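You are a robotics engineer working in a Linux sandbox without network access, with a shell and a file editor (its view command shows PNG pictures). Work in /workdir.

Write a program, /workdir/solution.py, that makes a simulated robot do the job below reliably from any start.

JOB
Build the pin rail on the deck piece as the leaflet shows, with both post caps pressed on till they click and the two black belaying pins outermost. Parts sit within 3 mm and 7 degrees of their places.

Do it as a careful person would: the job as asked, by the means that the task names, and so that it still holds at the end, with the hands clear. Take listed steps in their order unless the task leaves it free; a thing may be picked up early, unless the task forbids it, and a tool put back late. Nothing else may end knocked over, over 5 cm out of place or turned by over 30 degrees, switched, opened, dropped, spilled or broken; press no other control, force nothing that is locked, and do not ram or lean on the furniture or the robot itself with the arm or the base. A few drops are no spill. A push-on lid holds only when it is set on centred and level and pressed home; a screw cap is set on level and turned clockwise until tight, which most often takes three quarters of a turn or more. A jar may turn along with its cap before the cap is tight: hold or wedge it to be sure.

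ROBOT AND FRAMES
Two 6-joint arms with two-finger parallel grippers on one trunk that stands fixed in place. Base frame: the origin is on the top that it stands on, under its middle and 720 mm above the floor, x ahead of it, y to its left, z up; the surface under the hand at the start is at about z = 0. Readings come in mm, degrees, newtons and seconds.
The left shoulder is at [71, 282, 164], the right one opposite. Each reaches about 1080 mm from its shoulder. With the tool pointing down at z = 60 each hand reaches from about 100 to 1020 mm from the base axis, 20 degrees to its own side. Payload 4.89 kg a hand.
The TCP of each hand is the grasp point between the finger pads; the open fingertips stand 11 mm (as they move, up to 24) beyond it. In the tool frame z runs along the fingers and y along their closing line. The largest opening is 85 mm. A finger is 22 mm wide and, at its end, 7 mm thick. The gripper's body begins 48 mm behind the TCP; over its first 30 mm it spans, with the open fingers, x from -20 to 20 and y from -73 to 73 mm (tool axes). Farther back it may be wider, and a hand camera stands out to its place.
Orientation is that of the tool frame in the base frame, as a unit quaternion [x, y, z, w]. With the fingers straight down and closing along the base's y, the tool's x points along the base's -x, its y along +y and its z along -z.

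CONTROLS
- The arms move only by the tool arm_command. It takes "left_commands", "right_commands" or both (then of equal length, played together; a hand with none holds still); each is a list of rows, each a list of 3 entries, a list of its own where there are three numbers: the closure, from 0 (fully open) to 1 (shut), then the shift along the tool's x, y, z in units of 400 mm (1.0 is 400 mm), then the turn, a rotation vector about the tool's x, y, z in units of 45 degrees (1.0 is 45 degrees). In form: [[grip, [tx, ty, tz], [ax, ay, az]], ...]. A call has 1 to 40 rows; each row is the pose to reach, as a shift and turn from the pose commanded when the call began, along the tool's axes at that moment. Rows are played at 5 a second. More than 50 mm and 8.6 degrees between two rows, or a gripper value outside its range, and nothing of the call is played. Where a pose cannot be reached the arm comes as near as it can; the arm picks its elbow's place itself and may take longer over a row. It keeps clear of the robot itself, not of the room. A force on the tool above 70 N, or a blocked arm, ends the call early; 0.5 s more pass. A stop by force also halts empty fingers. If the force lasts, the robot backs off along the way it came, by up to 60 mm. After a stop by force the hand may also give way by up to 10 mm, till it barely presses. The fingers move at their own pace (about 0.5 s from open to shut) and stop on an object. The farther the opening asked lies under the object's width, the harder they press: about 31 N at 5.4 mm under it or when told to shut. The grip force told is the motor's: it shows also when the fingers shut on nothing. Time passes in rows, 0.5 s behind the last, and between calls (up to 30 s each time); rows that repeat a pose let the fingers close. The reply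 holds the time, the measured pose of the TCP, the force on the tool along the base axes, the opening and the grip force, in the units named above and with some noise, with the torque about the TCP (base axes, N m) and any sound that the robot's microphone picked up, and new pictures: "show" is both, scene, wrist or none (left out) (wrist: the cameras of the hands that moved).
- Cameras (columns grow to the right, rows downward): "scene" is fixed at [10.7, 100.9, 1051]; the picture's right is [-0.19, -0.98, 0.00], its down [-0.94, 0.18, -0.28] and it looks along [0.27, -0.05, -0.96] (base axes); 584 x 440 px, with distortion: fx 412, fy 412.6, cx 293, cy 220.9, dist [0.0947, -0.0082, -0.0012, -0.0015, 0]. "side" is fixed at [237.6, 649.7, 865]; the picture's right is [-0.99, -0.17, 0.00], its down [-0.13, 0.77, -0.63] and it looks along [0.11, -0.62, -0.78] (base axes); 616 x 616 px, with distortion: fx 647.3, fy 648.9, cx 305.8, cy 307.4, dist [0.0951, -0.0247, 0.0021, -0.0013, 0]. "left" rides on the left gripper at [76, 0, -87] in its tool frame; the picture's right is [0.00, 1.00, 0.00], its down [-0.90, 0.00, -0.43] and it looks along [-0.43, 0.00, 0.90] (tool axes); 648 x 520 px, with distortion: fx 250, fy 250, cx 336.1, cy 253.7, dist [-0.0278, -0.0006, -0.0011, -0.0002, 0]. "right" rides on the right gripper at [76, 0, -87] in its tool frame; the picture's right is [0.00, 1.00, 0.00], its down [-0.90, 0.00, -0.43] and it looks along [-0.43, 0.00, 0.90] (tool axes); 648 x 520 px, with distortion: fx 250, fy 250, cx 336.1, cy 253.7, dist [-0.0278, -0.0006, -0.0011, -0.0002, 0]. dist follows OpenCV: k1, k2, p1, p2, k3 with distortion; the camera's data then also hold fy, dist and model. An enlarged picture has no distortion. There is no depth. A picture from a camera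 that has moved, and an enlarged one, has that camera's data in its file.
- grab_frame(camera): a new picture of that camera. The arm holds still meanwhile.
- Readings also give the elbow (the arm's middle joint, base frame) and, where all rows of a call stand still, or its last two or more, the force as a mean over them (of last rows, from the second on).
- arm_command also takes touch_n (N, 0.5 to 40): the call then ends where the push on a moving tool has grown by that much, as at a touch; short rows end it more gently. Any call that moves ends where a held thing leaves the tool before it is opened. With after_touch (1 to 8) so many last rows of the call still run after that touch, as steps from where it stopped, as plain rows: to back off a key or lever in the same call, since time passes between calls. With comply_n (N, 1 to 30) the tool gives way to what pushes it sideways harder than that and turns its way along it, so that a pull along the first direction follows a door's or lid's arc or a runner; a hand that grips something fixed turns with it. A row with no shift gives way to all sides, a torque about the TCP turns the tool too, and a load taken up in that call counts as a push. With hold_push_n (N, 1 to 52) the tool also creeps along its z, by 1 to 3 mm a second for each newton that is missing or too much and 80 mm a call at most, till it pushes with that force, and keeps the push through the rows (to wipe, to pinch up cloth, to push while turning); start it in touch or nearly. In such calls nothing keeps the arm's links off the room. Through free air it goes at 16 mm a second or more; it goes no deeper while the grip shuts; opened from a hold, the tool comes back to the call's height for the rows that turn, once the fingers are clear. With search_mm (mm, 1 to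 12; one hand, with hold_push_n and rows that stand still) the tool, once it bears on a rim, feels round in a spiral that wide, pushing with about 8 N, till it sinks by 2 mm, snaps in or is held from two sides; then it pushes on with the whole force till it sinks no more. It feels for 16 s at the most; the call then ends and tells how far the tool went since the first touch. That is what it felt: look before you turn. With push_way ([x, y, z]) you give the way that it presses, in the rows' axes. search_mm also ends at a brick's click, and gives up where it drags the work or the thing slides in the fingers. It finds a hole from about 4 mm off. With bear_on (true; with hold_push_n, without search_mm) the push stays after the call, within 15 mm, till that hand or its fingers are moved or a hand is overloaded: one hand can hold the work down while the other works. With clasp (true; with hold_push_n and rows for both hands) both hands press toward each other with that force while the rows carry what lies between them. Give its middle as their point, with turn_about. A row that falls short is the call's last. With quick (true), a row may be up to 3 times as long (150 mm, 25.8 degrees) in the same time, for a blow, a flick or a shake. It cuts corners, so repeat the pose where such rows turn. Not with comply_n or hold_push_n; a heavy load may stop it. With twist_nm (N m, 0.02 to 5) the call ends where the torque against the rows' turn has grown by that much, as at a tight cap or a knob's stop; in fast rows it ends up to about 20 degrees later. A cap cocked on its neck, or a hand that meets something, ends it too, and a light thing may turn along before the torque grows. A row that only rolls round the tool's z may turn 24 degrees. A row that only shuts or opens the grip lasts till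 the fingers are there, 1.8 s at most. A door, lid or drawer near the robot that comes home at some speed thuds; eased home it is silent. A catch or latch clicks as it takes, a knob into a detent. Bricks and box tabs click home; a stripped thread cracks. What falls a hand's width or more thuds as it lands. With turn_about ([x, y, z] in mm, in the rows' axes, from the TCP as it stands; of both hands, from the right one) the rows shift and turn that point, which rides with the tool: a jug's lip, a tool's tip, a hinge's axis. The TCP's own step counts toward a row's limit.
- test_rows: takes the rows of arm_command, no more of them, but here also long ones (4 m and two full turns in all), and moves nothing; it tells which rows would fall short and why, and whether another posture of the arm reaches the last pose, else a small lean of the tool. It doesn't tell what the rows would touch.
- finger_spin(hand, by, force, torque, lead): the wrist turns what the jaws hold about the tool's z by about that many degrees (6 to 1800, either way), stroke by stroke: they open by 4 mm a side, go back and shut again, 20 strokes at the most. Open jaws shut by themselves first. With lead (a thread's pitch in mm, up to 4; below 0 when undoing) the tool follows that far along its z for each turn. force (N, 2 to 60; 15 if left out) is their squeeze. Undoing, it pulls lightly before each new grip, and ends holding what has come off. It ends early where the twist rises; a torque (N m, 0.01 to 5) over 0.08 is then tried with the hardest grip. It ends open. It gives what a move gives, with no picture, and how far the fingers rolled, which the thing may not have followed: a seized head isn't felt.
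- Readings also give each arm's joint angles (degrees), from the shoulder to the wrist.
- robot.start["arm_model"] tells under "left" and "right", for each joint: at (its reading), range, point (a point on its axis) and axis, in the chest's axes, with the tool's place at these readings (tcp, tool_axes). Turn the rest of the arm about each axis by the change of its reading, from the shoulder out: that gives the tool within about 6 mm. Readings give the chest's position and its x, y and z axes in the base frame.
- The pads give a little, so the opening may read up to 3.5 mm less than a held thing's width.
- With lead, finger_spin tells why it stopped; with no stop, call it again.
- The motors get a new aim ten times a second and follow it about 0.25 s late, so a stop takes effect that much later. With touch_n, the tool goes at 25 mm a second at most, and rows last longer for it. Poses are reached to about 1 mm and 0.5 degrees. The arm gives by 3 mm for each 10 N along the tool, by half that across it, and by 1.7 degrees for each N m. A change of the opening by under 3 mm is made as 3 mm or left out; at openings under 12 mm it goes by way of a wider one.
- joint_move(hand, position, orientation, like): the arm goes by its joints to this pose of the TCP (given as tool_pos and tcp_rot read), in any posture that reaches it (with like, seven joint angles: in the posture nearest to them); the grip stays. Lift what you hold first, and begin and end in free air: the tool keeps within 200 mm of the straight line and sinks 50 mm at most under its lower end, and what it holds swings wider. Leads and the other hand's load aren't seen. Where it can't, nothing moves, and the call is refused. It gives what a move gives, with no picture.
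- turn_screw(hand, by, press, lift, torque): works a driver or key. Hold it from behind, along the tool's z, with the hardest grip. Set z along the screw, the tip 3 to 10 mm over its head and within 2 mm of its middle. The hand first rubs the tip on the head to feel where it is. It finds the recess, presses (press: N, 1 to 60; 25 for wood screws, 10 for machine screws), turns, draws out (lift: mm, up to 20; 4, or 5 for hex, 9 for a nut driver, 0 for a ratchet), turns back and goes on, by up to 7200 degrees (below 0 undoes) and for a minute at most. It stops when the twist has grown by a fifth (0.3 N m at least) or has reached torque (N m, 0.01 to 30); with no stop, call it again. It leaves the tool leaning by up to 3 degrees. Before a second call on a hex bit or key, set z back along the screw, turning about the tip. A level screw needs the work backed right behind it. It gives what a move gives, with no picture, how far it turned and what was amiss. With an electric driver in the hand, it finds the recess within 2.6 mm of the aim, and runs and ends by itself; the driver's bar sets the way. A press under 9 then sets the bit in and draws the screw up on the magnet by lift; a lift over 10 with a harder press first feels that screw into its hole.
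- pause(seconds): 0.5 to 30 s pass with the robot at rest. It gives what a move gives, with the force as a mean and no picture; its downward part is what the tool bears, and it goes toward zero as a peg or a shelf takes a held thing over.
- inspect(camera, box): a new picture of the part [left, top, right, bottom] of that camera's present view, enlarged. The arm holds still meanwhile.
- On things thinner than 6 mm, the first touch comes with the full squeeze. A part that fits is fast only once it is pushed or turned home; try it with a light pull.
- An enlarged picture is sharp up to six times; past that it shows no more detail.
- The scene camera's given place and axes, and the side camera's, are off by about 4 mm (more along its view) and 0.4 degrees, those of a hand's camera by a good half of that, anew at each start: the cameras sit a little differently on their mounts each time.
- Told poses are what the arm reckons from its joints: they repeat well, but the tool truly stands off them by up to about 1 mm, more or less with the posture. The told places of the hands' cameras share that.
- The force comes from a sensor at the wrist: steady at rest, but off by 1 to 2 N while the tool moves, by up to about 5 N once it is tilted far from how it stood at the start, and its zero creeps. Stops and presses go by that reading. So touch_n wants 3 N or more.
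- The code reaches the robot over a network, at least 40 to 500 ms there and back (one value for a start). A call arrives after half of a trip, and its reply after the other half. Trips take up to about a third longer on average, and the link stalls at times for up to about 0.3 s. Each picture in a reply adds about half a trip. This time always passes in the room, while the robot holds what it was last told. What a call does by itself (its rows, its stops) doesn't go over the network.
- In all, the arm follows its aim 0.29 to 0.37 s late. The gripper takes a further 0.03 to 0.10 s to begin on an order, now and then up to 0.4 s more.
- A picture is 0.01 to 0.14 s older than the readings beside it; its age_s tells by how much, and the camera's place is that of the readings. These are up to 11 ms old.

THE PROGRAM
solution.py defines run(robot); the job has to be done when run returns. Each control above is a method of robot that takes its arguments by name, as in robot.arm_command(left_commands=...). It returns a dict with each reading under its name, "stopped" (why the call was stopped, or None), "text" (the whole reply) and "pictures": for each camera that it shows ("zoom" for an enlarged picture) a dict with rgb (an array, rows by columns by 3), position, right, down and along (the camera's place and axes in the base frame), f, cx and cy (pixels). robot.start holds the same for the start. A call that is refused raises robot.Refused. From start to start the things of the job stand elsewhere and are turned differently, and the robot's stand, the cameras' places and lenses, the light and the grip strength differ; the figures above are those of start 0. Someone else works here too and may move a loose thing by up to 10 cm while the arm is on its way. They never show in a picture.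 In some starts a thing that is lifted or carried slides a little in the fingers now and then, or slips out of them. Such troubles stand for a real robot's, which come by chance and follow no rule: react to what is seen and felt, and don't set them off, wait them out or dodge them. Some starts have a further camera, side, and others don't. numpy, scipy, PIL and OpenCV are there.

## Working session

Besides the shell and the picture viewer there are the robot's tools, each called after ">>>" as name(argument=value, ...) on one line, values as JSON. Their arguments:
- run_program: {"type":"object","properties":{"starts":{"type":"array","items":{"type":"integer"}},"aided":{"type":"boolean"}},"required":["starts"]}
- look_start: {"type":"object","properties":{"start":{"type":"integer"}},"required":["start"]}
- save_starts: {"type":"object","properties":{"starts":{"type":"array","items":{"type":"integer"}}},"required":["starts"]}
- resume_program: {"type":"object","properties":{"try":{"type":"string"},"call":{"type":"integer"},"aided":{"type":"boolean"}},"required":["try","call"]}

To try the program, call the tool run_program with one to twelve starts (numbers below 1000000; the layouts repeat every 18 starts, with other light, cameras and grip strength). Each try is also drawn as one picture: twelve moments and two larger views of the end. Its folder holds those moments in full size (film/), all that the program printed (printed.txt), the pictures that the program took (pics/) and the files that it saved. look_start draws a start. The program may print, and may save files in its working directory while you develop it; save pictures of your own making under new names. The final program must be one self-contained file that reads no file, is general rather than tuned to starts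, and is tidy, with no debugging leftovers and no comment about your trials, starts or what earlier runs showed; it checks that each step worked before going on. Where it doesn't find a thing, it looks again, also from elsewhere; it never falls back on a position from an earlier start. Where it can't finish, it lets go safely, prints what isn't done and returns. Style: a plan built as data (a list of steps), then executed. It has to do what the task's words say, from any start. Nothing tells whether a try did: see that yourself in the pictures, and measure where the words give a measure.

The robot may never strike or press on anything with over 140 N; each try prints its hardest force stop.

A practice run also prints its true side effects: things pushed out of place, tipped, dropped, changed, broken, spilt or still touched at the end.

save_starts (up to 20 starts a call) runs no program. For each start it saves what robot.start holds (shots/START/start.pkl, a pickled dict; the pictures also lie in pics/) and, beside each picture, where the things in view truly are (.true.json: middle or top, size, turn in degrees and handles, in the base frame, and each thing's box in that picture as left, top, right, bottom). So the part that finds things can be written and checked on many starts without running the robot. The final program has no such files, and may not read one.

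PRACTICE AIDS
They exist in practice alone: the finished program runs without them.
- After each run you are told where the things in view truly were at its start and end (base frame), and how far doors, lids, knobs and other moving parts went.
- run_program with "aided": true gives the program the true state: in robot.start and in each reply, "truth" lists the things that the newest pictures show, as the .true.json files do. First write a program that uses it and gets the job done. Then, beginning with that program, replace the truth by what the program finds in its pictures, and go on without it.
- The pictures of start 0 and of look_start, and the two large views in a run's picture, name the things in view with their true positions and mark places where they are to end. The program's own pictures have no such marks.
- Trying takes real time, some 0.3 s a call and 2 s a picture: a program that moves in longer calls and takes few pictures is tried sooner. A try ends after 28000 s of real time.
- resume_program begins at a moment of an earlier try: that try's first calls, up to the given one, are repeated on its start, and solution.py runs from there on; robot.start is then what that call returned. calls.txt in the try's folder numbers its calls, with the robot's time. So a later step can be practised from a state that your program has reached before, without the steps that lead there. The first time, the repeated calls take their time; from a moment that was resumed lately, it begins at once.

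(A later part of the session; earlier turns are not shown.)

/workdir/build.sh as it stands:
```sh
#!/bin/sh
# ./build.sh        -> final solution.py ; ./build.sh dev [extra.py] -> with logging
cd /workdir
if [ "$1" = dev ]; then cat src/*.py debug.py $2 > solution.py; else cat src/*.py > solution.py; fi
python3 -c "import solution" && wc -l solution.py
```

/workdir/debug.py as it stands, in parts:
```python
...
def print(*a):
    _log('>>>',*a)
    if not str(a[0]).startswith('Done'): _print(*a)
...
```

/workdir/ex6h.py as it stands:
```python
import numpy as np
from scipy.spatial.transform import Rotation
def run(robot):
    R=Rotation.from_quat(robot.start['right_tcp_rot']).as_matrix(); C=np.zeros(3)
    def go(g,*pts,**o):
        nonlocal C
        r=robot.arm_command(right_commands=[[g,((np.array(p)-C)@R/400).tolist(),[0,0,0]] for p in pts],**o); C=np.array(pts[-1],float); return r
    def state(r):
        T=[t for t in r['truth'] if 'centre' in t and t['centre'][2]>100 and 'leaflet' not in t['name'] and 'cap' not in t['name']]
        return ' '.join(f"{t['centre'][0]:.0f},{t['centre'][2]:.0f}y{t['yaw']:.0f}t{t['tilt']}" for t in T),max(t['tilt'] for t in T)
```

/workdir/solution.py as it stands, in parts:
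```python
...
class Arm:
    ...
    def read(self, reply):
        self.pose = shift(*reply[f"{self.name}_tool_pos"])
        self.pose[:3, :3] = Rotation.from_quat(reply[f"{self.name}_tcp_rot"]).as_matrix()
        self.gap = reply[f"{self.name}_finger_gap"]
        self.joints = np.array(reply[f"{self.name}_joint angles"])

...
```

>>> run_program(starts=[200,201,202,203,204,205,206,207,208,209,210,211], aided=false)

```text
start 200: the program ran to its end; ended at 1975 s after 1096 calls; force stops 0; side effects: none; picture: runs/030_start200/film.png
truly, at the start (base frame, mm): bitt post middle [390.0, 125.0, 60.0], turned -90.0 degrees; bitt post middle [390.0, 180.0, 60.0], turned -90.0 degrees; pin rail middle [202.0, -171.0, 13.0], turned -85.0 degrees; iron belaying pin middle [395.0, -280.0, 40.0], turned -90.0 degrees; wooden belaying pin middle [395.0, -225.0, 40.0], turned -90.0 degrees; wooden belaying pin middle [330.0, -225.0, 40.0], turned -90.0 degrees; wooden belaying pin middle [330.0, -280.0, 40.0], turned -90.0 degrees; wooden belaying pin middle [265.0, -280.0, 40.0], turned -90.0 degrees; iron belaying pin middle [265.0, -225.0, 40.0], turned -90.0 degrees; post cap middle [220.0, 142.0, 21.0], turned 147.0 degrees; post cap middle [319.0, 205.0, 21.0], turned 45.0 degrees; pin rail leaflet middle [611.0, -38.0, 133.0], turned -92.0 degrees; deck piece middle [330.0, -50.0, 22.0], turned -90.0 degrees; pin rail board middle [340.0, -50.0, 16.0], turned -90.0 degrees
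truly, at the end (base frame, mm): bitt post middle [331.0, -154.0, 71.0], turned -90.0 degrees; bitt post middle [329.0, 55.0, 71.0], turned -92.0 degrees; pin rail middle [388.0, -78.0, 23.0], turned -86.0 degrees; iron belaying pin middle [408.0, -146.0, 20.0], turned 82.0 degrees; wooden belaying pin middle [461.0, -114.0, 15.0], turned -79.0 degrees; wooden belaying pin middle [190.0, 32.0, 6.0], turned -130.0 degrees; wooden belaying pin middle [446.0, -75.0, 15.0], turned 48.0 degrees; wooden belaying pin middle [420.0, -89.0, 15.0], turned 9.0 degrees; iron belaying pin middle [395.0, -6.0, 20.0], turned 118.0 degrees; post cap middle [318.0, 179.0, 18.0], turned -162.0 degrees; post cap middle [329.0, 54.0, 128.0], turned -1.0 degrees; pin rail leaflet middle [612.0, -38.0, 133.0], turned -92.0 degrees
Done: set the right post
Done: set the left post
Done: lay the rail
Done: set the right cap
Done: set the left cap
Done: press the right cap
Done: press the left cap
Done: set a black pin in hole 1
Done: set a wooden pin in hole 2
Done: set a wooden pin in hole 3
Done: set a wooden pin in hole 4
Done: set a wooden pin in hole 5
Done: set a black pin in hole 6
Trouble with 'set a wooden pin in hole 4': the wooden pin has left its seat
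Trouble with 'set a wooden pin in hole 4': the wooden pin slipped out of the fingers
Trouble with 'set a wooden pin in hole 4': the wooden pin is not to be seen where it was
Trouble with 'set a wooden pin in hole 4': the wooden pin slipped out of the fingers
Trouble with 'set a wooden pin in hole 4': the wooden pin is not to be seen where it was
Trouble with 'set a wooden pin in hole 4': the wooden pin is not to be seen where it was
Trouble with 'set the right cap': the cap has left its seat
Trouble with 'set the left cap': the cap has left its seat
Trouble with 'set a wooden pin in hole 2': the wooden pin has left its seat
Trouble with 'set a wooden pin in hole 3': the wooden pin has left its seat
Trouble with 'set a wooden pin in hole 5': the wooden pin has left its seat
Trouble with 'set the right cap': the cap was not reached, as the fingers touched something
Trouble with 'set the right cap': the cap was not reached, as the fingers touched something
Trouble with 'set the right cap': the cap was not reached, as the fingers touched something
Trouble with 'set the right cap': the cap was not reached, as the fingers touched something
Trouble with 'set the right cap': the cap was not reached, as the fingers touched something
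Done: set the left cap
Trouble with 'lay the rail': the rail has left its seat
Trouble with 'set a black pin in hole 1': the black pin has left its seat
Trouble with 'set a black pin in hole 6': the black pin has left its seat
Not done: lay the rail, set the right cap, press the right cap, press the left cap, set a black pin in hole 1, set a wooden pin in hole 2, set a wooden pin in hole 3, set a wooden pin in hole 4, set a wooden pin in hole 5, set a black pin in hole 6

start 201: the program ran to its end; ended at 678 s after 421 calls; force stops 0; side effects: none; picture: runs/030_start201/film.png
truly, at the start (base frame, mm): bitt post middle [290.0, 175.0, 60.0], turned -90.0 degrees; bitt post middle [290.0, 230.0, 60.0], turned -90.0 degrees; pin rail middle [141.0, 90.0, 16.0], turned 88.0 degrees; iron belaying pin middle [295.0, -230.0, 40.0], turned -90.0 degrees; wooden belaying pin middle [295.0, -175.0, 40.0], turned -90.0 degrees; wooden belaying pin middle [230.0, -175.0, 40.0], turned -90.0 degrees; wooden belaying pin middle [230.0, -230.0, 40.0], turned -90.0 degrees; wooden belaying pin middle [165.0, -230.0, 40.0], turned -90.0 degrees; iron belaying pin middle [165.0, -175.0, 40.0], turned -90.0 degrees; post cap middle [225.0, 190.0, 21.0], turned 137.0 degrees; post cap middle [251.0, 274.0, 12.0], turned -141.0 degrees; pin rail leaflet middle [531.0, -27.0, 133.0], turned -91.0 degrees; deck piece middle [230.0, 0.0, 22.0], turned -90.0 degrees; pin rail board middle [240.0, 0.0, 16.0], turned -90.0 degrees
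truly, at the end (base frame, mm): bitt post middle [230.0, -104.0, 71.0], turned -90.0 degrees; bitt post middle [230.0, 104.0, 71.0], turned -90.0 degrees; pin rail middle [231.0, -1.0, 107.0], turned 90.0 degrees; iron belaying pin middle [231.0, 69.0, 113.0], turned -30.0 degrees; wooden belaying pin middle [231.0, -43.0, 113.0], turned -30.0 degrees; wooden belaying pin middle [231.0, -15.0, 113.0], turned -91.0 degrees; wooden belaying pin middle [231.0, 13.0, 113.0], turned -121.0 degrees; wooden belaying pin middle [231.0, 41.0, 113.0], turned -1.0 degrees; iron belaying pin middle [231.0, -71.0, 113.0], turned -30.0 degrees; post cap middle [230.0, -104.0, 126.0], turned 135.0 degrees; post cap middle [230.0, 104.0, 126.0], turned 134.0 degrees; pin rail leaflet middle [531.0, -27.0, 133.0], turned -91.0 degrees
Done: set the right post
Done: set the left post
Done: lay the rail
Done: set the right cap
Done: set the left cap
Done: press the right cap
Done: press the left cap
Done: set a black pin in hole 1
Done: set a wooden pin in hole 2
Done: set a wooden pin in hole 3
Done: set a wooden pin in hole 4
Done: set a wooden pin in hole 5
Done: set a black pin in hole 6
The pin rail is built.

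start 202: the program ran to its end; ended at 608 s after 373 calls; force stops 0; side effects: none; picture: runs/030_start202/film.png
truly, at the start (base frame, mm): bitt post middle [390.0, 175.0, 60.0], turned -90.0 degrees; bitt post middle [390.0, 230.0, 60.0], turned -90.0 degrees; pin rail middle [202.0, 36.0, 15.0], turned 120.0 degrees; iron belaying pin middle [395.0, -230.0, 40.0], turned -90.0 degrees; wooden belaying pin middle [395.0, -175.0, 40.0], turned -90.0 degrees; wooden belaying pin middle [330.0, -175.0, 40.0], turned -90.0 degrees; wooden belaying pin middle [330.0, -230.0, 40.0], turned -90.0 degrees; wooden belaying pin middle [265.0, -230.0, 40.0], turned -90.0 degrees; iron belaying pin middle [265.0, -175.0, 40.0], turned -90.0 degrees; post cap middle [344.0, 274.0, 12.0], turned -67.0 degrees; post cap middle [337.0, 228.0, 21.0], turned 99.0 degrees; pin rail leaflet middle [613.0, -18.0, 133.0], turned -87.0 degrees
truly, at the end (base frame, mm): bitt post middle [330.0, -104.0, 71.0], turned -90.0 degrees; bitt post middle [330.0, 104.0, 71.0], turned -90.0 degrees; pin rail middle [330.0, -1.0, 107.0], turned 90.0 degrees; iron belaying pin middle [331.0, -71.0, 113.0], turned -158.0 degrees; wooden belaying pin middle [331.0, -43.0, 113.0], turned -150.0 degrees; wooden belaying pin middle [331.0, 13.0, 113.0], turned -90.0 degrees; wooden belaying pin middle [331.0, -15.0, 113.0], turned -150.0 degrees; wooden belaying pin middle [330.0, 41.0, 113.0], turned -31.0 degrees; iron belaying pin middle [330.0, 69.0, 113.0], turned -30.0 degrees; post cap middle [330.0, 104.0, 126.0], turned -156.0 degrees; post cap middle [330.0, -104.0, 126.0], turned 95.0 degrees; pin rail leaflet middle [613.0, -18.0, 133.0], turned -87.0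 degrees
Done: set the right post
Done: set the left post
Done: lay the rail
Done: set the right cap
Done: set the left cap
Done: press the right cap
Done: press the left cap
Done: set a black pin in hole 1
Done: set a wooden pin in hole 2
Done: set a wooden pin in hole 3
Done: set a wooden pin in hole 4
Done: set a wooden pin in hole 5
Done: set a black pin in hole 6
The pin rail is built.

start 203: the program ran to its end; ended at 729 s after 443 calls; force stops 0; side effects: none; picture: runs/030_start203/film.png
truly, at the start (base frame, mm): bitt post middle [390.0, 125.0, 60.0], turned -90.0 degrees; bitt post middle [390.0, 180.0, 60.0], turned -90.0 degrees; pin rail middle [211.0, -44.0, 16.0], turned 117.0 degrees; iron belaying pin middle [395.0, -280.0, 40.0], turned -90.0 degrees; wooden belaying pin middle [395.0, -225.0, 40.0], turned -90.0 degrees; wooden belaying pin middle [330.0, -225.0, 40.0], turned -90.0 degrees; wooden belaying pin middle [330.0, -280.0, 40.0], turned -90.0 degrees; wooden belaying pin middle [265.0, -280.0, 40.0], turned -90.0 degrees; iron belaying pin middle [265.0, -225.0, 40.0], turned -90.0 degrees; post cap middle [184.0, 201.0, 9.0], turned -102.0 degrees; post cap middle [258.0, 189.0, 21.0], turned -34.0 degrees; pin rail leaflet middle [593.0, -45.0, 133.0], turned -87.0 degrees; deck piece middle [330.0, -50.0, 22.0], turned -90.0 degrees; pin rail board middle [340.0, -50.0, 16.0], turned -90.0 degrees
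truly, at the end (base frame, mm): bitt post middle [330.0, -154.0, 71.0], turned -90.0 degrees; bitt post middle [330.0, 54.0, 71.0], turned -90.0 degrees; pin rail middle [329.0, -51.0, 107.0], turned 90.0 degrees; iron belaying pin middle [329.0, -120.0, 113.0], turned -151.0 degrees; wooden belaying pin middle [329.0, -92.0, 113.0], turned -150.0 degrees; wooden belaying pin middle [329.0, -9.0, 113.0], turned -91.0 degrees; wooden belaying pin middle [329.0, -64.0, 113.0], turned -150.0 degrees; wooden belaying pin middle [329.0, -37.0, 113.0], turned -30.0 degrees; iron belaying pin middle [329.0, 19.0, 113.0], turned -30.0 degrees; post cap middle [330.0, 54.0, 126.0], turned -96.0 degrees; post cap middle [330.0, -154.0, 126.0], turned -33.0 degrees; pin rail leaflet middle [593.0, -45.0, 133.0], turned -87.0 degrees
Done: set the right post
Done: set the left post
Done: lay the rail
Done: set the right cap
Done: set the left cap
Done: press the right cap
Done: press the left cap
Done: set a black pin in hole 1
Done: set a wooden pin in hole 2
Done: set a wooden pin in hole 3
Done: set a wooden pin in hole 4
Done: set a wooden pin in hole 5
Done: set a black pin in hole 6
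The pin rail is built.

start 204: the program ran to its end; ended at 641 s after 392 calls; force stops 0; side effects: none; picture: runs/030_start204/film.png
truly, at the start (base frame, mm): bitt post middle [390.0, 175.0, 60.0], turned -90.0 degrees; bitt post middle [390.0, 230.0, 60.0], turned -90.0 degrees; pin rail middle [306.0, -268.0, 13.0], turned 180.0 degrees; iron belaying pin middle [395.0, -230.0, 40.0], turned -90.0 degrees; wooden belaying pin middle [395.0, -175.0, 40.0], turned -90.0 degrees; wooden belaying pin middle [330.0, -175.0, 40.0], turned -90.0 degrees; wooden belaying pin middle [330.0, -230.0, 40.0], turned -90.0 degrees; wooden belaying pin middle [265.0, -230.0, 40.0], turned -90.0 degrees; iron belaying pin middle [265.0, -175.0, 40.0], turned -90.0 degrees; post cap middle [485.0, 255.0, 10.0], turned -97.0 degrees; post cap middle [344.0, 253.0, 21.0], turned -45.0 degrees; pin rail leaflet middle [605.0, -25.0, 133.0], turned -97.0 degrees; deck piece middle [330.0, 0.0, 22.0], turned -90.0 degrees; pin rail board middle [340.0, 0.0, 16.0], turned -90.0 degrees
truly, at the end (base frame, mm): bitt post middle [330.0, -104.0, 71.0], turned -90.0 degrees; bitt post middle [330.0, 104.0, 71.0], turned -90.0 degrees; pin rail middle [330.0, 0.0, 107.0], turned -90.0 degrees; iron belaying pin middle [330.0, -70.0, 113.0], turned -150.0 degrees; wooden belaying pin middle [330.0, -43.0, 113.0], turned -150.0 degrees; wooden belaying pin middle [329.0, 42.0, 113.0], turned -90.0 degrees; wooden belaying pin middle [330.0, -14.0, 113.0], turned -30.0 degrees; wooden belaying pin middle [329.0, 14.0, 113.0], turned -30.0 degrees; iron belaying pin middle [329.0, 70.0, 113.0], turned -30.0 degrees; post cap middle [330.0, 104.0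, 126.0], turned -73.0 degrees; post cap middle [330.0, -104.0, 126.0], turned -45.0 degrees; pin rail leaflet middle [605.0, -25.0, 133.0], turned -97.0 degrees
Done: set the right post
Done: set the left post
Done: lay the rail
Done: set the right cap
Done: set the left cap
Done: press the right cap
Done: press the left cap
Done: set a black pin in hole 1
Done: set a wooden pin in hole 2
Done: set a wooden pin in hole 3
Done: set a wooden pin in hole 4
Done: set a wooden pin in hole 5
Done: set a black pin in hole 6
The pin rail is built.

start 205: the program ran to its end; ended at 799 s after 484 calls; force stops 0; side effects: none; picture: runs/030_start205/film.png
truly, at the start (base frame, mm): bitt post middle [390.0, 275.0, 60.0], turned -90.0 degrees; bitt post middle [390.0, 330.0, 60.0], turned -90.0 degrees; pin rail middle [247.0, 309.0, 16.0], turned 89.0 degrees; iron belaying pin middle [395.0, -130.0, 40.0], turned -90.0 degrees; wooden belaying pin middle [395.0, -75.0, 40.0], turned -90.0 degrees; wooden belaying pin middle [330.0, -75.0, 40.0], turned -90.0 degrees; wooden belaying pin middle [330.0, -130.0, 40.0], turned -90.0 degrees; wooden belaying pin middle [265.0, -130.0, 40.0], turned -90.0 degrees; iron belaying pin middle [265.0, -75.0, 40.0], turned -90.0 degrees; post cap middle [300.0, 275.0, 21.0], turned -90.0 degrees; post cap middle [307.0, 392.0, 9.0], turned -124.0 degrees; pin rail leaflet middle [612.0, 137.0, 133.0], turned -90.0 degrees; deck piece middle [330.0, 100.0, 22.0], turned -90.0 degrees; pin rail board middle [340.0, 100.0, 16.0], turned -90.0 degrees
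truly, at the end (base frame, mm): bitt post middle [330.0, -4.0, 71.0], turned -90.0 degrees; bitt post middle [330.0, 204.0, 71.0], turned -90.0 degrees; pin rail middle [329.0, 99.0, 107.0], turned 90.0 degrees; iron belaying pin middle [329.0, 169.0, 113.0], turned -148.0 degrees; wooden belaying pin middle [330.0, 57.0, 113.0], turned -150.0 degrees; wooden belaying pin middle [329.0, 85.0, 113.0], turned -90.0 degrees; wooden belaying pin middle [330.0, 141.0, 113.0], turned -150.0 degrees; wooden belaying pin middle [330.0, 113.0, 113.0], turned -151.0 degrees; iron belaying pin middle [330.0, 29.0, 113.0], turned -30.0 degrees; post cap middle [330.0, -4.0, 126.0], turned -60.0 degrees; post cap middle [330.0, 204.0, 126.0], turned 15.0 degrees; pin rail leaflet middle [612.0, 137.0, 133.0], turned -90.0 degrees
Done: set the right post
Done: set the left post
Done: lay the rail
Done: set the right cap
Trouble with 'set the left cap': the cap slipped out of the fingers
Done: set the left cap
Done: press the right cap
Done: press the left cap
Done: set a black pin in hole 1
Done: set a wooden pin in hole 2
Done: set a wooden pin in hole 3
Done: set a wooden pin in hole 4
Done: set a wooden pin in hole 5
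Done: set a black pin in hole 6
The pin rail is built.

start 206: the program ran to its end; ended at 719 s after 363 calls; force stops 0; side effects: none; picture: runs/030_start206/film.png
truly, at the start (base frame, mm): bitt post middle [390.0, 175.0, 60.0], turned -90.0 degrees; bitt post middle [390.0, 230.0, 60.0], turned -90.0 degrees; pin rail middle [202.0, 4.0, 14.0], turned -66.0 degrees; iron belaying pin middle [395.0, -230.0, 40.0], turned -90.0 degrees; wooden belaying pin middle [395.0, -175.0, 40.0], turned -90.0 degrees; wooden belaying pin middle [330.0, -175.0, 40.0], turned -90.0 degrees; wooden belaying pin middle [330.0, -230.0, 40.0], turned -90.0 degrees; wooden belaying pin middle [265.0, -230.0, 40.0], turned -90.0 degrees; iron belaying pin middle [265.0, -175.0, 40.0], turned -90.0 degrees; post cap middle [298.0, 271.0, 12.0], turned 166.0 degrees; post cap middle [203.0, 253.0, 12.0], turned -159.0 degrees; pin rail leaflet middle [628.0, -81.0, 133.0], turned -91.0 degrees; deck piece middle [330.0, 0.0, 22.0], turned -90.0 degrees; pin rail board middle [340.0, 0.0, 16.0], turned -90.0 degrees
truly, at the end (base frame, mm): bitt post middle [330.0, -104.0, 71.0], turned -90.0 degrees; bitt post middle [330.0, 104.0, 71.0], turned -90.0 degrees; pin rail middle [330.0, -1.0, 107.0], turned -90.0 degrees; iron belaying pin middle [330.0, -71.0, 113.0], turned -150.0 degrees; wooden belaying pin middle [330.0, -42.0, 113.0], turned -30.0 degrees; wooden belaying pin middle [330.0, 14.0, 113.0], turned -89.0 degrees; wooden belaying pin middle [330.0, -14.0, 113.0], turned -30.0 degrees; wooden belaying pin middle [330.0, 41.0, 113.0], turned -29.0 degrees; iron belaying pin middle [330.0, 69.0, 113.0], turned -150.0 degrees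; post cap middle [330.0, -104.0, 126.0], turned -106.0 degrees; post cap middle [330.0, 104.0, 126.0], turned -163.0 degrees; pin rail leaflet middle [628.0, -81.0, 133.0], turned -91.0 degrees
Done: set the right post
Done: set the left post
Done: lay the rail
Done: set the right cap
Done: set the left cap
Done: press the right cap
Done: press the left cap
Done: set a black pin in hole 1
Done: set a wooden pin in hole 2
Done: set a wooden pin in hole 3
Done: set a wooden pin in hole 4
Done: set a wooden pin in hole 5
Done: set a black pin in hole 6
The pin rail is built.

start 207: the program ran to its end; ended at 746 s after 387 calls; force stops 0; side effects: none; picture: runs/030_start207/film.png
truly, at the start (base frame, mm): bitt post middle [390.0, 175.0, 60.0], turned -90.0 degrees; bitt post middle [390.0, 230.0, 60.0], turned -90.0 degrees; pin rail middle [238.0, 85.0, 16.0], turned 80.0 degrees; iron belaying pin middle [395.0, -230.0, 40.0], turned -90.0 degrees; wooden belaying pin middle [395.0, -175.0, 40.0], turned -90.0 degrees; wooden belaying pin middle [330.0, -175.0, 40.0], turned -90.0 degrees; wooden belaying pin middle [330.0, -230.0, 40.0], turned -90.0 degrees; wooden belaying pin middle [265.0, -230.0, 40.0], turned -90.0 degrees; iron belaying pin middle [265.0, -175.0, 40.0], turned -90.0 degrees; post cap middle [366.0, 274.0, 12.0], turned 73.0 degrees; post cap middle [271.0, 257.0, 21.0], turned 50.0 degrees; pin rail leaflet middle [616.0, 3.0, 133.0], turned -86.0 degrees; deck piece middle [330.0, 0.0, 22.0], turned -90.0 degrees; pin rail board middle [340.0, 0.0, 16.0], turned -90.0 degrees
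truly, at the end (base frame, mm): bitt post middle [330.0, -104.0, 71.0], turned -90.0 degrees; bitt post middle [330.0, 104.0, 71.0], turned -90.0 degrees; pin rail middle [329.0, -1.0, 107.0], turned 90.0 degrees; iron belaying pin middle [330.0, -71.0, 113.0], turned -149.0 degrees; wooden belaying pin middle [329.0, -43.0, 113.0], turned -29.0 degrees; wooden belaying pin middle [329.0, 13.0, 113.0], turned -91.0 degrees; wooden belaying pin middle [329.0, -15.0, 113.0], turned -30.0 degrees; wooden belaying pin middle [329.0, 41.0, 113.0], turned -30.0 degrees; iron belaying pin middle [329.0, 69.0, 113.0], turned -30.0 degrees; post cap middle [330.0, 104.0, 126.0], turned 65.0 degrees; post cap middle [330.0, -104.0, 126.0], turned 46.0 degrees; pin rail leaflet middle [616.0, 3.0, 133.0], turned -86.0 degrees
Done: set the right post
Done: set the left post
Done: lay the rail
Done: set the right cap
Trouble with 'set the left cap': the cap is not to be seen where it was
Done: set the left cap
Done: press the right cap
Done: press the left cap
Done: set a black pin in hole 1
Done: set a wooden pin in hole 2
Done: set a wooden pin in hole 3
Done: set a wooden pin in hole 4
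Done: set a wooden pin in hole 5
Done: set a black pin in hole 6
The pin rail is built.

start 208: the program ran to its end; ended at 633 s after 375 calls; force stops 0; side effects: none; picture: runs/030_start208/film.png
truly, at the start (base frame, mm): bitt post middle [390.0, 275.0, 60.0], turned -90.0 degrees; bitt post middle [390.0, 330.0, 60.0], turned -90.0 degrees; pin rail middle [213.0, 97.0, 16.0], turned -64.0 degrees; iron belaying pin middle [395.0, -130.0, 40.0], turned -90.0 degrees; wooden belaying pin middle [395.0, -75.0, 40.0], turned -90.0 degrees; wooden belaying pin middle [330.0, -75.0, 40.0], turned -90.0 degrees; wooden belaying pin middle [330.0, -130.0, 40.0], turned -90.0 degrees; wooden belaying pin middle [265.0, -130.0, 40.0], turned -90.0 degrees; iron belaying pin middle [265.0, -75.0, 40.0], turned -90.0 degrees; post cap middle [229.0, 244.0, 21.0], turned 15.0 degrees; post cap middle [250.0, 308.0, 21.0], turned 99.0 degrees; pin rail leaflet middle [620.0, 157.0, 133.0], turned -90.0 degrees; deck piece middle [330.0, 100.0, 22.0], turned -90.0 degrees; pin rail board middle [340.0, 100.0, 16.0], turned -90.0 degrees
truly, at the end (base frame, mm): bitt post middle [330.0, -4.0, 71.0], turned -90.0 degrees; bitt post middle [330.0, 204.0, 71.0], turned -90.0 degrees; pin rail middle [330.0, 101.0, 107.0], turned -90.0 degrees; iron belaying pin middle [330.0, 171.0, 113.0], turned -31.0 degrees; wooden belaying pin middle [330.0, 59.0, 113.0], turned -30.0 degrees; wooden belaying pin middle [330.0, 86.0, 113.0], turned -91.0 degrees; wooden belaying pin middle [330.0, 143.0, 113.0], turned 173.0 degrees; wooden belaying pin middle [330.0, 115.0, 113.0], turned -30.0 degrees; iron belaying pin middle [330.0, 30.0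, 113.0], turned -7.0 degrees; post cap middle [330.0, -4.0, 126.0], turned 15.0 degrees; post cap middle [330.0, 204.0, 126.0], turned 92.0 degrees; pin rail leaflet middle [620.0, 157.0, 133.0], turned -90.0 degrees
Done: set the right post
Done: set the left post
Trouble with 'lay the rail': the rail slipped out of the fingers
Done: lay the rail
Done: set the right cap
Done: set the left cap
Done: press the right cap
Done: press the left cap
Done: set a black pin in hole 1
Done: set a wooden pin in hole 2
Done: set a wooden pin in hole 3
Done: set a wooden pin in hole 4
Done: set a wooden pin in hole 5
Done: set a black pin in hole 6
The pin rail is built.

start 209: the program ran to its end; ended at 651 s after 367 calls; force stops 0; side effects: none; picture: runs/030_start209/film.png
truly, at the start (base frame, mm): bitt post middle [390.0, 175.0, 60.0], turned -90.0 degrees; bitt post middle [390.0, 230.0, 60.0], turned -90.0 degrees; pin rail middle [243.0, 0.0, 16.0], turned -90.0 degrees; iron belaying pin middle [395.0, -230.0, 40.0], turned -90.0 degrees; wooden belaying pin middle [395.0, -175.0, 40.0], turned -90.0 degrees; wooden belaying pin middle [330.0, -175.0, 40.0], turned -90.0 degrees; wooden belaying pin middle [330.0, -230.0, 40.0], turned -90.0 degrees; wooden belaying pin middle [265.0, -230.0, 40.0], turned -90.0 degrees; iron belaying pin middle [265.0, -175.0, 40.0], turned -90.0 degrees; post cap middle [287.0, 189.0, 21.0], turned 71.0 degrees; post cap middle [447.0, 244.0, 21.0], turned -65.0 degrees; pin rail leaflet middle [612.0, 30.0, 133.0], turned -94.0 degrees; deck piece middle [330.0, 0.0, 22.0], turned -90.0 degrees; pin rail board middle [340.0, 0.0, 16.0], turned -90.0 degrees
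truly, at the end (base frame, mm): bitt post middle [330.0, -105.0, 71.0], turned -90.0 degrees; bitt post middle [330.0, 103.0, 71.0], turned -90.0 degrees; pin rail middle [330.0, 0.0, 107.0], turned -90.0 degrees; iron belaying pin middle [330.0, -71.0, 113.0], turned -30.0 degrees; wooden belaying pin middle [330.0, -43.0, 113.0], turned -30.0 degrees; wooden belaying pin middle [330.0, 14.0, 113.0], turned -90.0 degrees; wooden belaying pin middle [330.0, -15.0, 113.0], turned -30.0 degrees; wooden belaying pin middle [330.0, 41.0, 113.0], turned -150.0 degrees; iron belaying pin middle [329.0, 70.0, 113.0], turned -31.0 degrees; post cap middle [330.0, 103.0, 126.0], turned 69.0 degrees; post cap middle [330.0, -105.0, 126.0], turned -70.0 degrees
Done: set the right post
Done: set the left post
Done: lay the rail
Done: set the right cap
Done: set the left cap
Done: press the right cap
Done: press the left cap
Done: set a black pin in hole 1
Done: set a wooden pin in hole 2
Done: set a wooden pin in hole 3
Done: set a wooden pin in hole 4
Done: set a wooden pin in hole 5
Done: set a black pin in hole 6
The pin rail is built.

start 210: the program ran to its end; ended at 768 s after 465 calls; force stops 0; side effects: none; picture: runs/030_start210/film.png
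truly, at the start (base frame, mm): bitt post middle [340.0, 125.0, 60.0], turned -90.0 degrees; bitt post middle [340.0, 180.0, 60.0], turned -90.0 degrees; pin rail middle [155.0, -32.0, 15.0], turned -116.0 degrees; iron belaying pin middle [345.0, -280.0, 40.0], turned -90.0 degrees; wooden belaying pin middle [345.0, -225.0, 40.0], turned -90.0 degrees; wooden belaying pin middle [280.0, -225.0, 40.0], turned -90.0 degrees; wooden belaying pin middle [280.0, -280.0, 40.0], turned -90.0 degrees; wooden belaying pin middle [215.0, -280.0, 40.0], turned -90.0 degrees; iron belaying pin middle [215.0, -225.0, 40.0], turned -90.0 degrees; post cap middle [169.0, 204.0, 21.0], turned -120.0 degrees; post cap middle [153.0, 161.0, 12.0], turned 95.0 degrees; pin rail leaflet middle [575.0, -56.0, 133.0], turned -90.0 degrees; deck piece middle [280.0, -50.0, 22.0], turned -90.0 degrees; pin rail board middle [290.0, -50.0, 16.0], turned -90.0 degrees
truly, at the end (base frame, mm): bitt post middle [281.0, -154.0, 71.0], turned -90.0 degrees; bitt post middle [281.0, 54.0, 71.0], turned -90.0 degrees; pin rail middle [281.0, -49.0, 107.0], turned -90.0 degrees; iron belaying pin middle [281.0, -119.0, 113.0], turned -30.0 degrees; wooden belaying pin middle [281.0, -91.0, 113.0], turned 133.0 degrees; wooden belaying pin middle [281.0, -35.0, 113.0], turned -91.0 degrees; wooden belaying pin middle [281.0, -63.0, 113.0], turned -149.0 degrees; wooden belaying pin middle [281.0, -7.0, 113.0], turned -90.0 degrees; iron belaying pin middle [281.0, 21.0, 113.0], turned -30.0 degrees; post cap middle [281.0, -154.0, 126.0], turned -121.0 degrees; post cap middle [281.0, 54.0, 126.0], turned 90.0 degrees; pin rail leaflet middle [575.0, -56.0, 133.0], turned -90.0 degrees
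Done: set the right post
Done: set the left post
Done: lay the rail
Done: set the right cap
Trouble with 'set the left cap': the cap was not between the fingers
Done: set the left cap
Done: press the right cap
Done: press the left cap
Done: set a black pin in hole 1
Trouble with 'set a wooden pin in hole 2': the hand has no room for the wooden pin as it is held
Done: set a wooden pin in hole 2
Done: set a wooden pin in hole 3
Done: set a wooden pin in hole 4
Done: set a wooden pin in hole 5
Done: set a black pin in hole 6
The pin rail is built.

start 211: the simulator could not run this start; take another
```

```bash
cd /workdir; ls runs/030_start200 | head; ls runs/030_start200/pics | grep png | sed -n 1,200p | tr '\n' ' ' | cut -c1-300; grep -n inspect runs/030_start200/calls.txt | awk '{print NR": "$1" "$2}' | sed -n 30,85p | tr '\n' ';'
```

```text
calls.txt
film
film.png
pics
printed.txt
solution.py
000_left.png 000_right.png 000_scene.png 000_side.png 001_scene.png 010_zoom.png 011_zoom.png 019_zoom.png 020_zoom.png 027_zoom.png 032_zoom.png 036_zoom.png 042_zoom.png 049_zoom.png 055_zoom.png 064_zoom.png 069_zoom.png 075_zoom.png 086_zoom.png 092_zoom.png 095_zoom.png 1002_zoom.png 1013_zoom.
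30: 161:161 254.9;31: 165:165 260.6;32: 168:168 264.2;33: 174:174 273.9;34: 183:183 287.6;35: 187:187 291.3;36: 196:196 304.8;37: 201:201 310.8;38: 211:211 329.8;39: 217:217 342.1;40: 221:221 346.7;41: 223:223 348.4;42: 229:229 356.3;43: 234:234 362.3;44: 244:244 381.0;45: 248:248 390.7;46: 251:251 394.6;47: 256:256 400.3;48: 266:266 419.0;49: 270:270 428.7;50: 273:273 432.5;51: 278:278 438.3;52: 288:288 457.6;53: 292:292 467.4;54: 295:295 471.2;55: 300:300 476.1;56: 310:310 493.5;57: 314:314 503.0;58: 317:317 506.0;59: 319:319 507.7;60: 322:322 511.6;61: 327:327 517.6;62: 337:337 536.6;63: 341:341 546.7;64: 345:345 551.0;65: 347:347 554.7;66: 352:352 565.5;67: 360:360 586.3;68: 362:362 587.9;69: 364:364 589.6;70: 368:368 594.8;71: 372:372 599.0;72: 376:376 604.7;73: 381:381 613.2;74: 385:385 616.4;75: 390:390 624.6;76: 394:394 628.5;77: 398:398 632.6;78: 402:402 637.3;79: 425:425 662.3;80: 440:440 689.7;81: 444:444 695.8;82: 448:448 701.6;83: 454:454 712.4;84: 460:460 724.8;85: 465:465 733.3;
```

View /workdir/runs/030_start200/film.png

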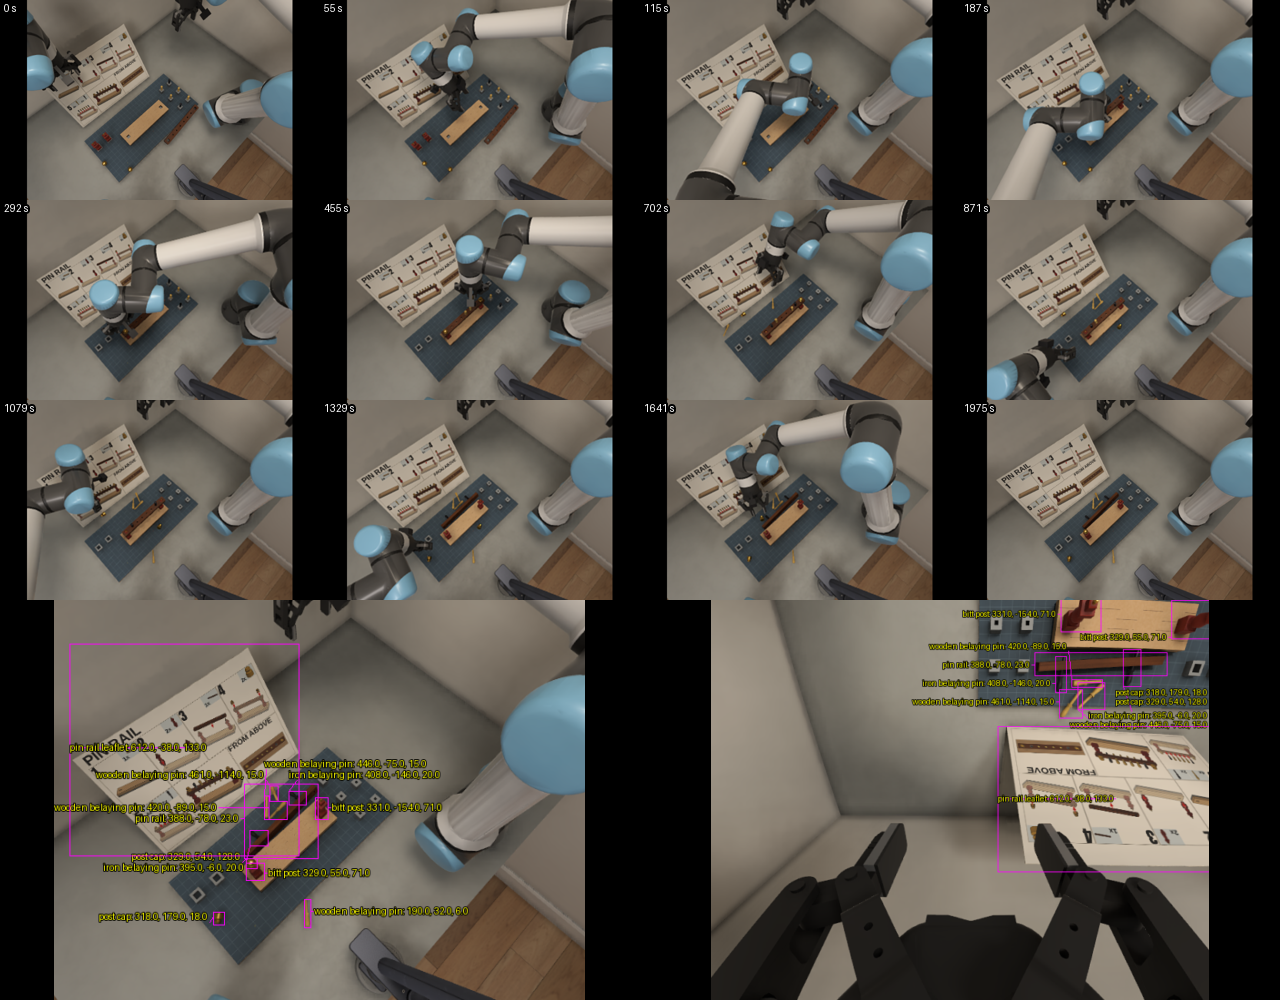

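```bash
cd /workdir && cat mont.py; python3 - <<'E'
import cv2,numpy as np
ns=[314,317,319,322,337,341,345,347,352,360,362,364,368,372,376,381,385,390,394,398]
ims=[]
for n in ns:
    im=cv2.resize(cv2.imread(f'/workdir/runs/030_start200/pics/{n:03d}_zoom.png'),(389,312)); cv2.putText(im,str(n),(5,22),0,.7,(0,255,255),2); ims.append(im)
cv2.imwrite('/workdir/tmp/m.jpg',np.vstack([np.hstack(ims[i:i+5]) for i in range(0,20,5)]))
E
sed -n 336,366p runs/030_start200/calls.txt | tr '\n' ';'
```

```text
import sys
from PIL import Image
out=sys.argv[1]; cols=int(sys.argv[2]); fs=sys.argv[3:]
ims=[Image.open(f) for f in fs]
w=max(i.width for i in ims);h=max(i.height for i in ims)
W=Image.new('RGB',(w*cols,h*((len(ims)+cols-1)//cols)))
for k,i in enumerate(ims): W.paste(i,(w*(k%cols),h*(k//cols)))
if W.width>1950: W=W.resize((1950,W.height*1950//W.width),Image.LANCZOS)
W.save(out)
336 536.5 s arm_command;337 536.6 s inspect;338 537.2 s test_rows;339 538.8 s arm_command;340 546.6 s arm_command;341 546.7 s inspect;342 548.2 s arm_command;343 549.6 s arm_command;344 551.0 s arm_command;345 551.0 s inspect;346 554.6 s arm_command;347 554.7 s inspect;348 555.5 s test_rows;349 555.6 s test_rows;350 562.0 s arm_command;351 565.4 s arm_command;352 565.5 s inspect;353 566.6 s test_rows;354 572.5 s arm_command;355 575.9 s arm_command;356 576.0 s test_rows;357 577.2 s arm_command;358 578.8 s arm_command;359 586.2 s arm_command;360 586.3 s inspect;361 587.8 s arm_command;362 587.9 s inspect;363 589.5 s arm_command;364 589.6 s inspect;365 591.1 s arm_command;366 592.7 s arm_command;[ WARN:0@0.014] global loadsave.cpp:275 findDecoder imread_('/workdir/runs/030_start200/pics/314_zoom.png'): can't open/read file: check file path/integrity
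Traceback (most recent call last):
  File "<stdin>", line 5, in <module>
cv2.error: OpenCV(4.12.0) /io/opencv/modules/imgproc/src/resize.cpp:4208: error: (-215:Assertion failed) !ssize.empty() in function 'resize'
```

View /workdir/tmp/m.jpg

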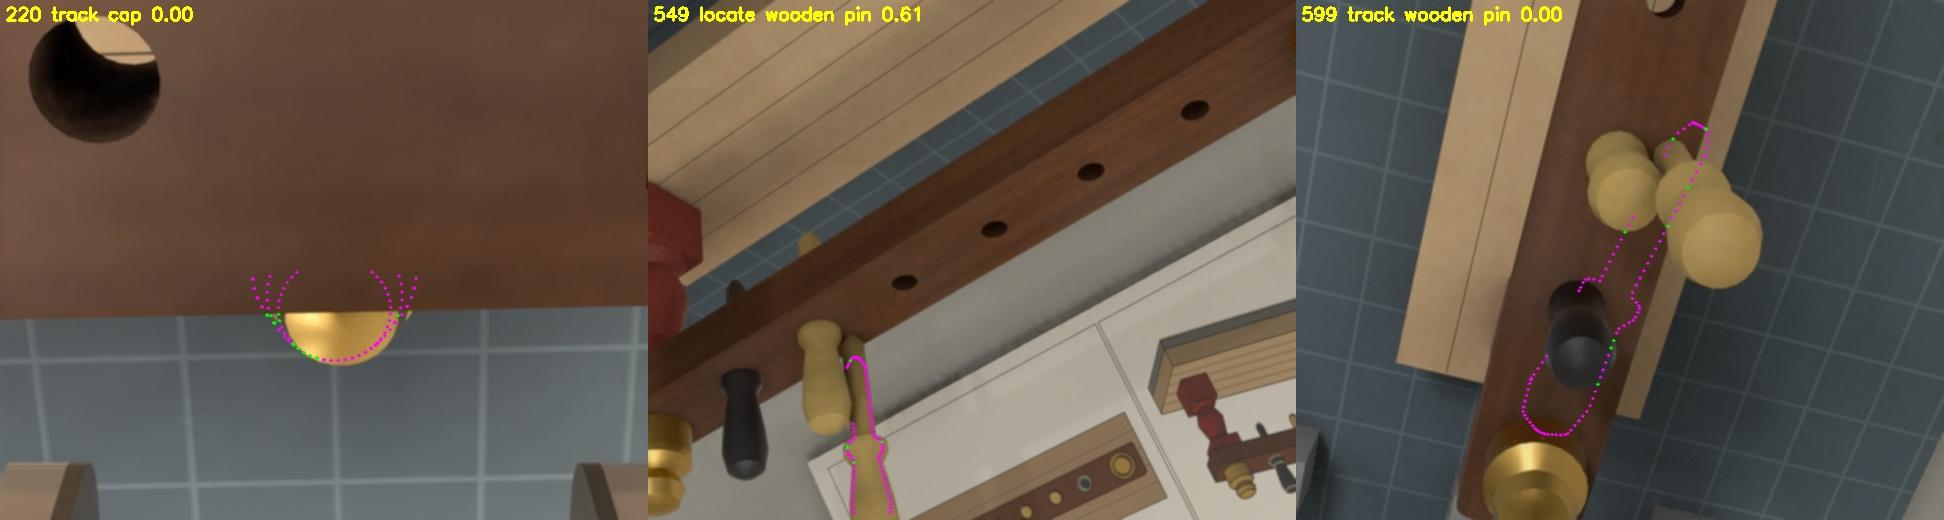

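```bash
cd /workdir && cat > tmp/zm.py <<'E'
import cv2,numpy as np,glob,sys
run='/workdir/runs/'+sys.argv[1]
calls=[int(l.split()[0]) for l in open(run+'/calls.txt') if 'inspect' in l]
F=dict(zip(calls,sorted(glob.glob(run+'/pics/*_zoom.png'),key=lambda f:int(f.split('/')[-1].split('_')[0]))))
ns=[n for n in calls if n>=int(sys.argv[2])][:int(sys.argv[3])]
ims=[]
for n in ns:
    im=cv2.resize(cv2.imread(F[n]),(389,312)); im=np.uint8(255*(im/255)**.75); cv2.putText(im,str(n),(5,22),0,.7,(0,255,255),2); ims.append(im)
cv2.imwrite('/workdir/tmp/m.jpg',np.vstack([np.hstack(ims[i:i+5]) for i in range(0,len(ns),5)]))
E
python3 tmp/zm.py 030_start200 310 20
```

```text
(no output)
```

View /workdir/tmp/m.jpg

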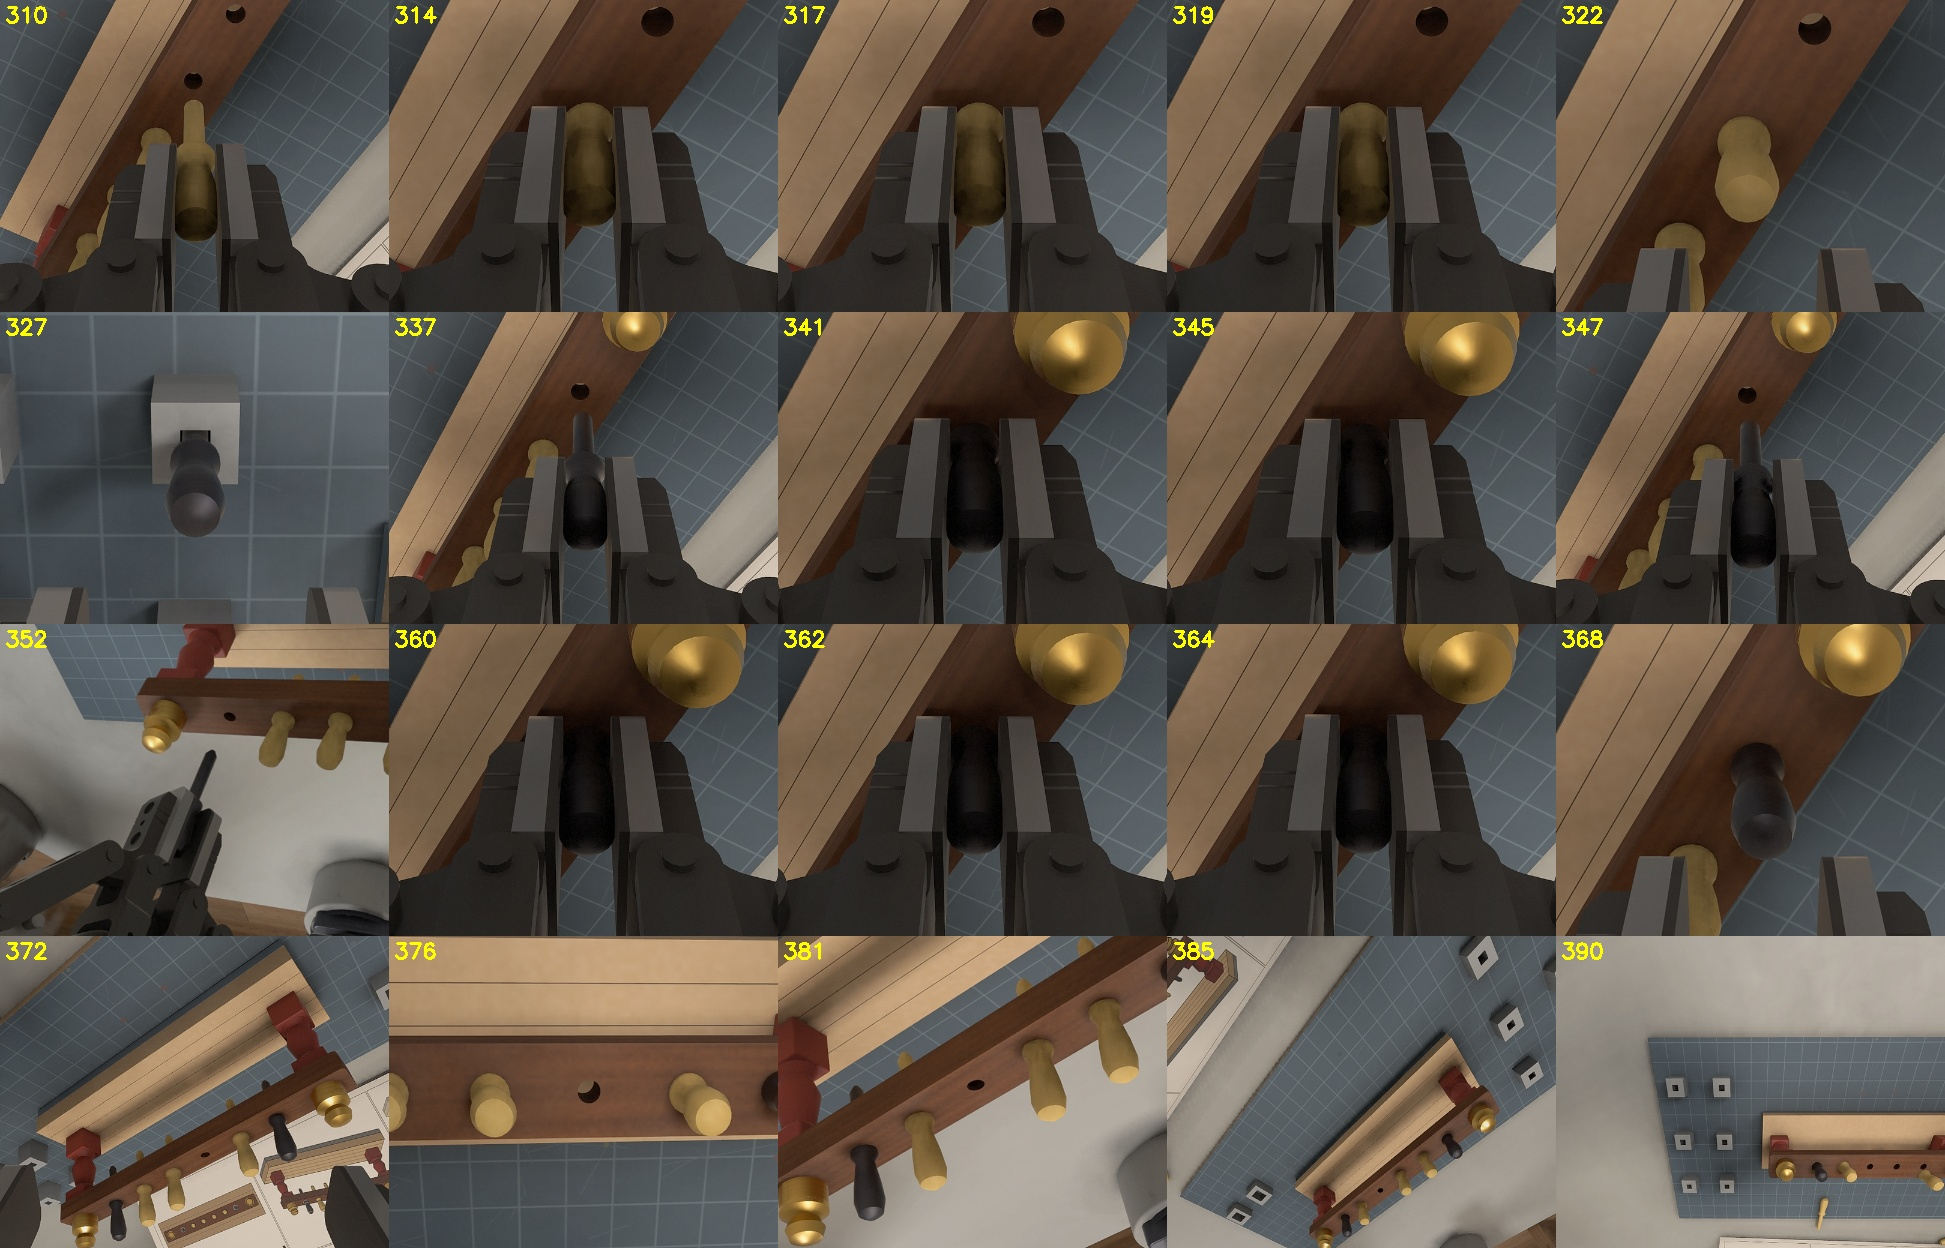

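```bash
cd /workdir; python3 - <<'E'
s=open('ex6h.py').read()
open('solution.py','w').write(s+'''    print(robot.start['right_tool_pos'],robot.start['right_force'],robot.start['stopped'])
    for k in range(3): r=go(1,*[C]*3,show='both'); print(state(r)[0],r['right_tool_pos'],r['right_force'])
''')
E
```

```text
(no output)
```

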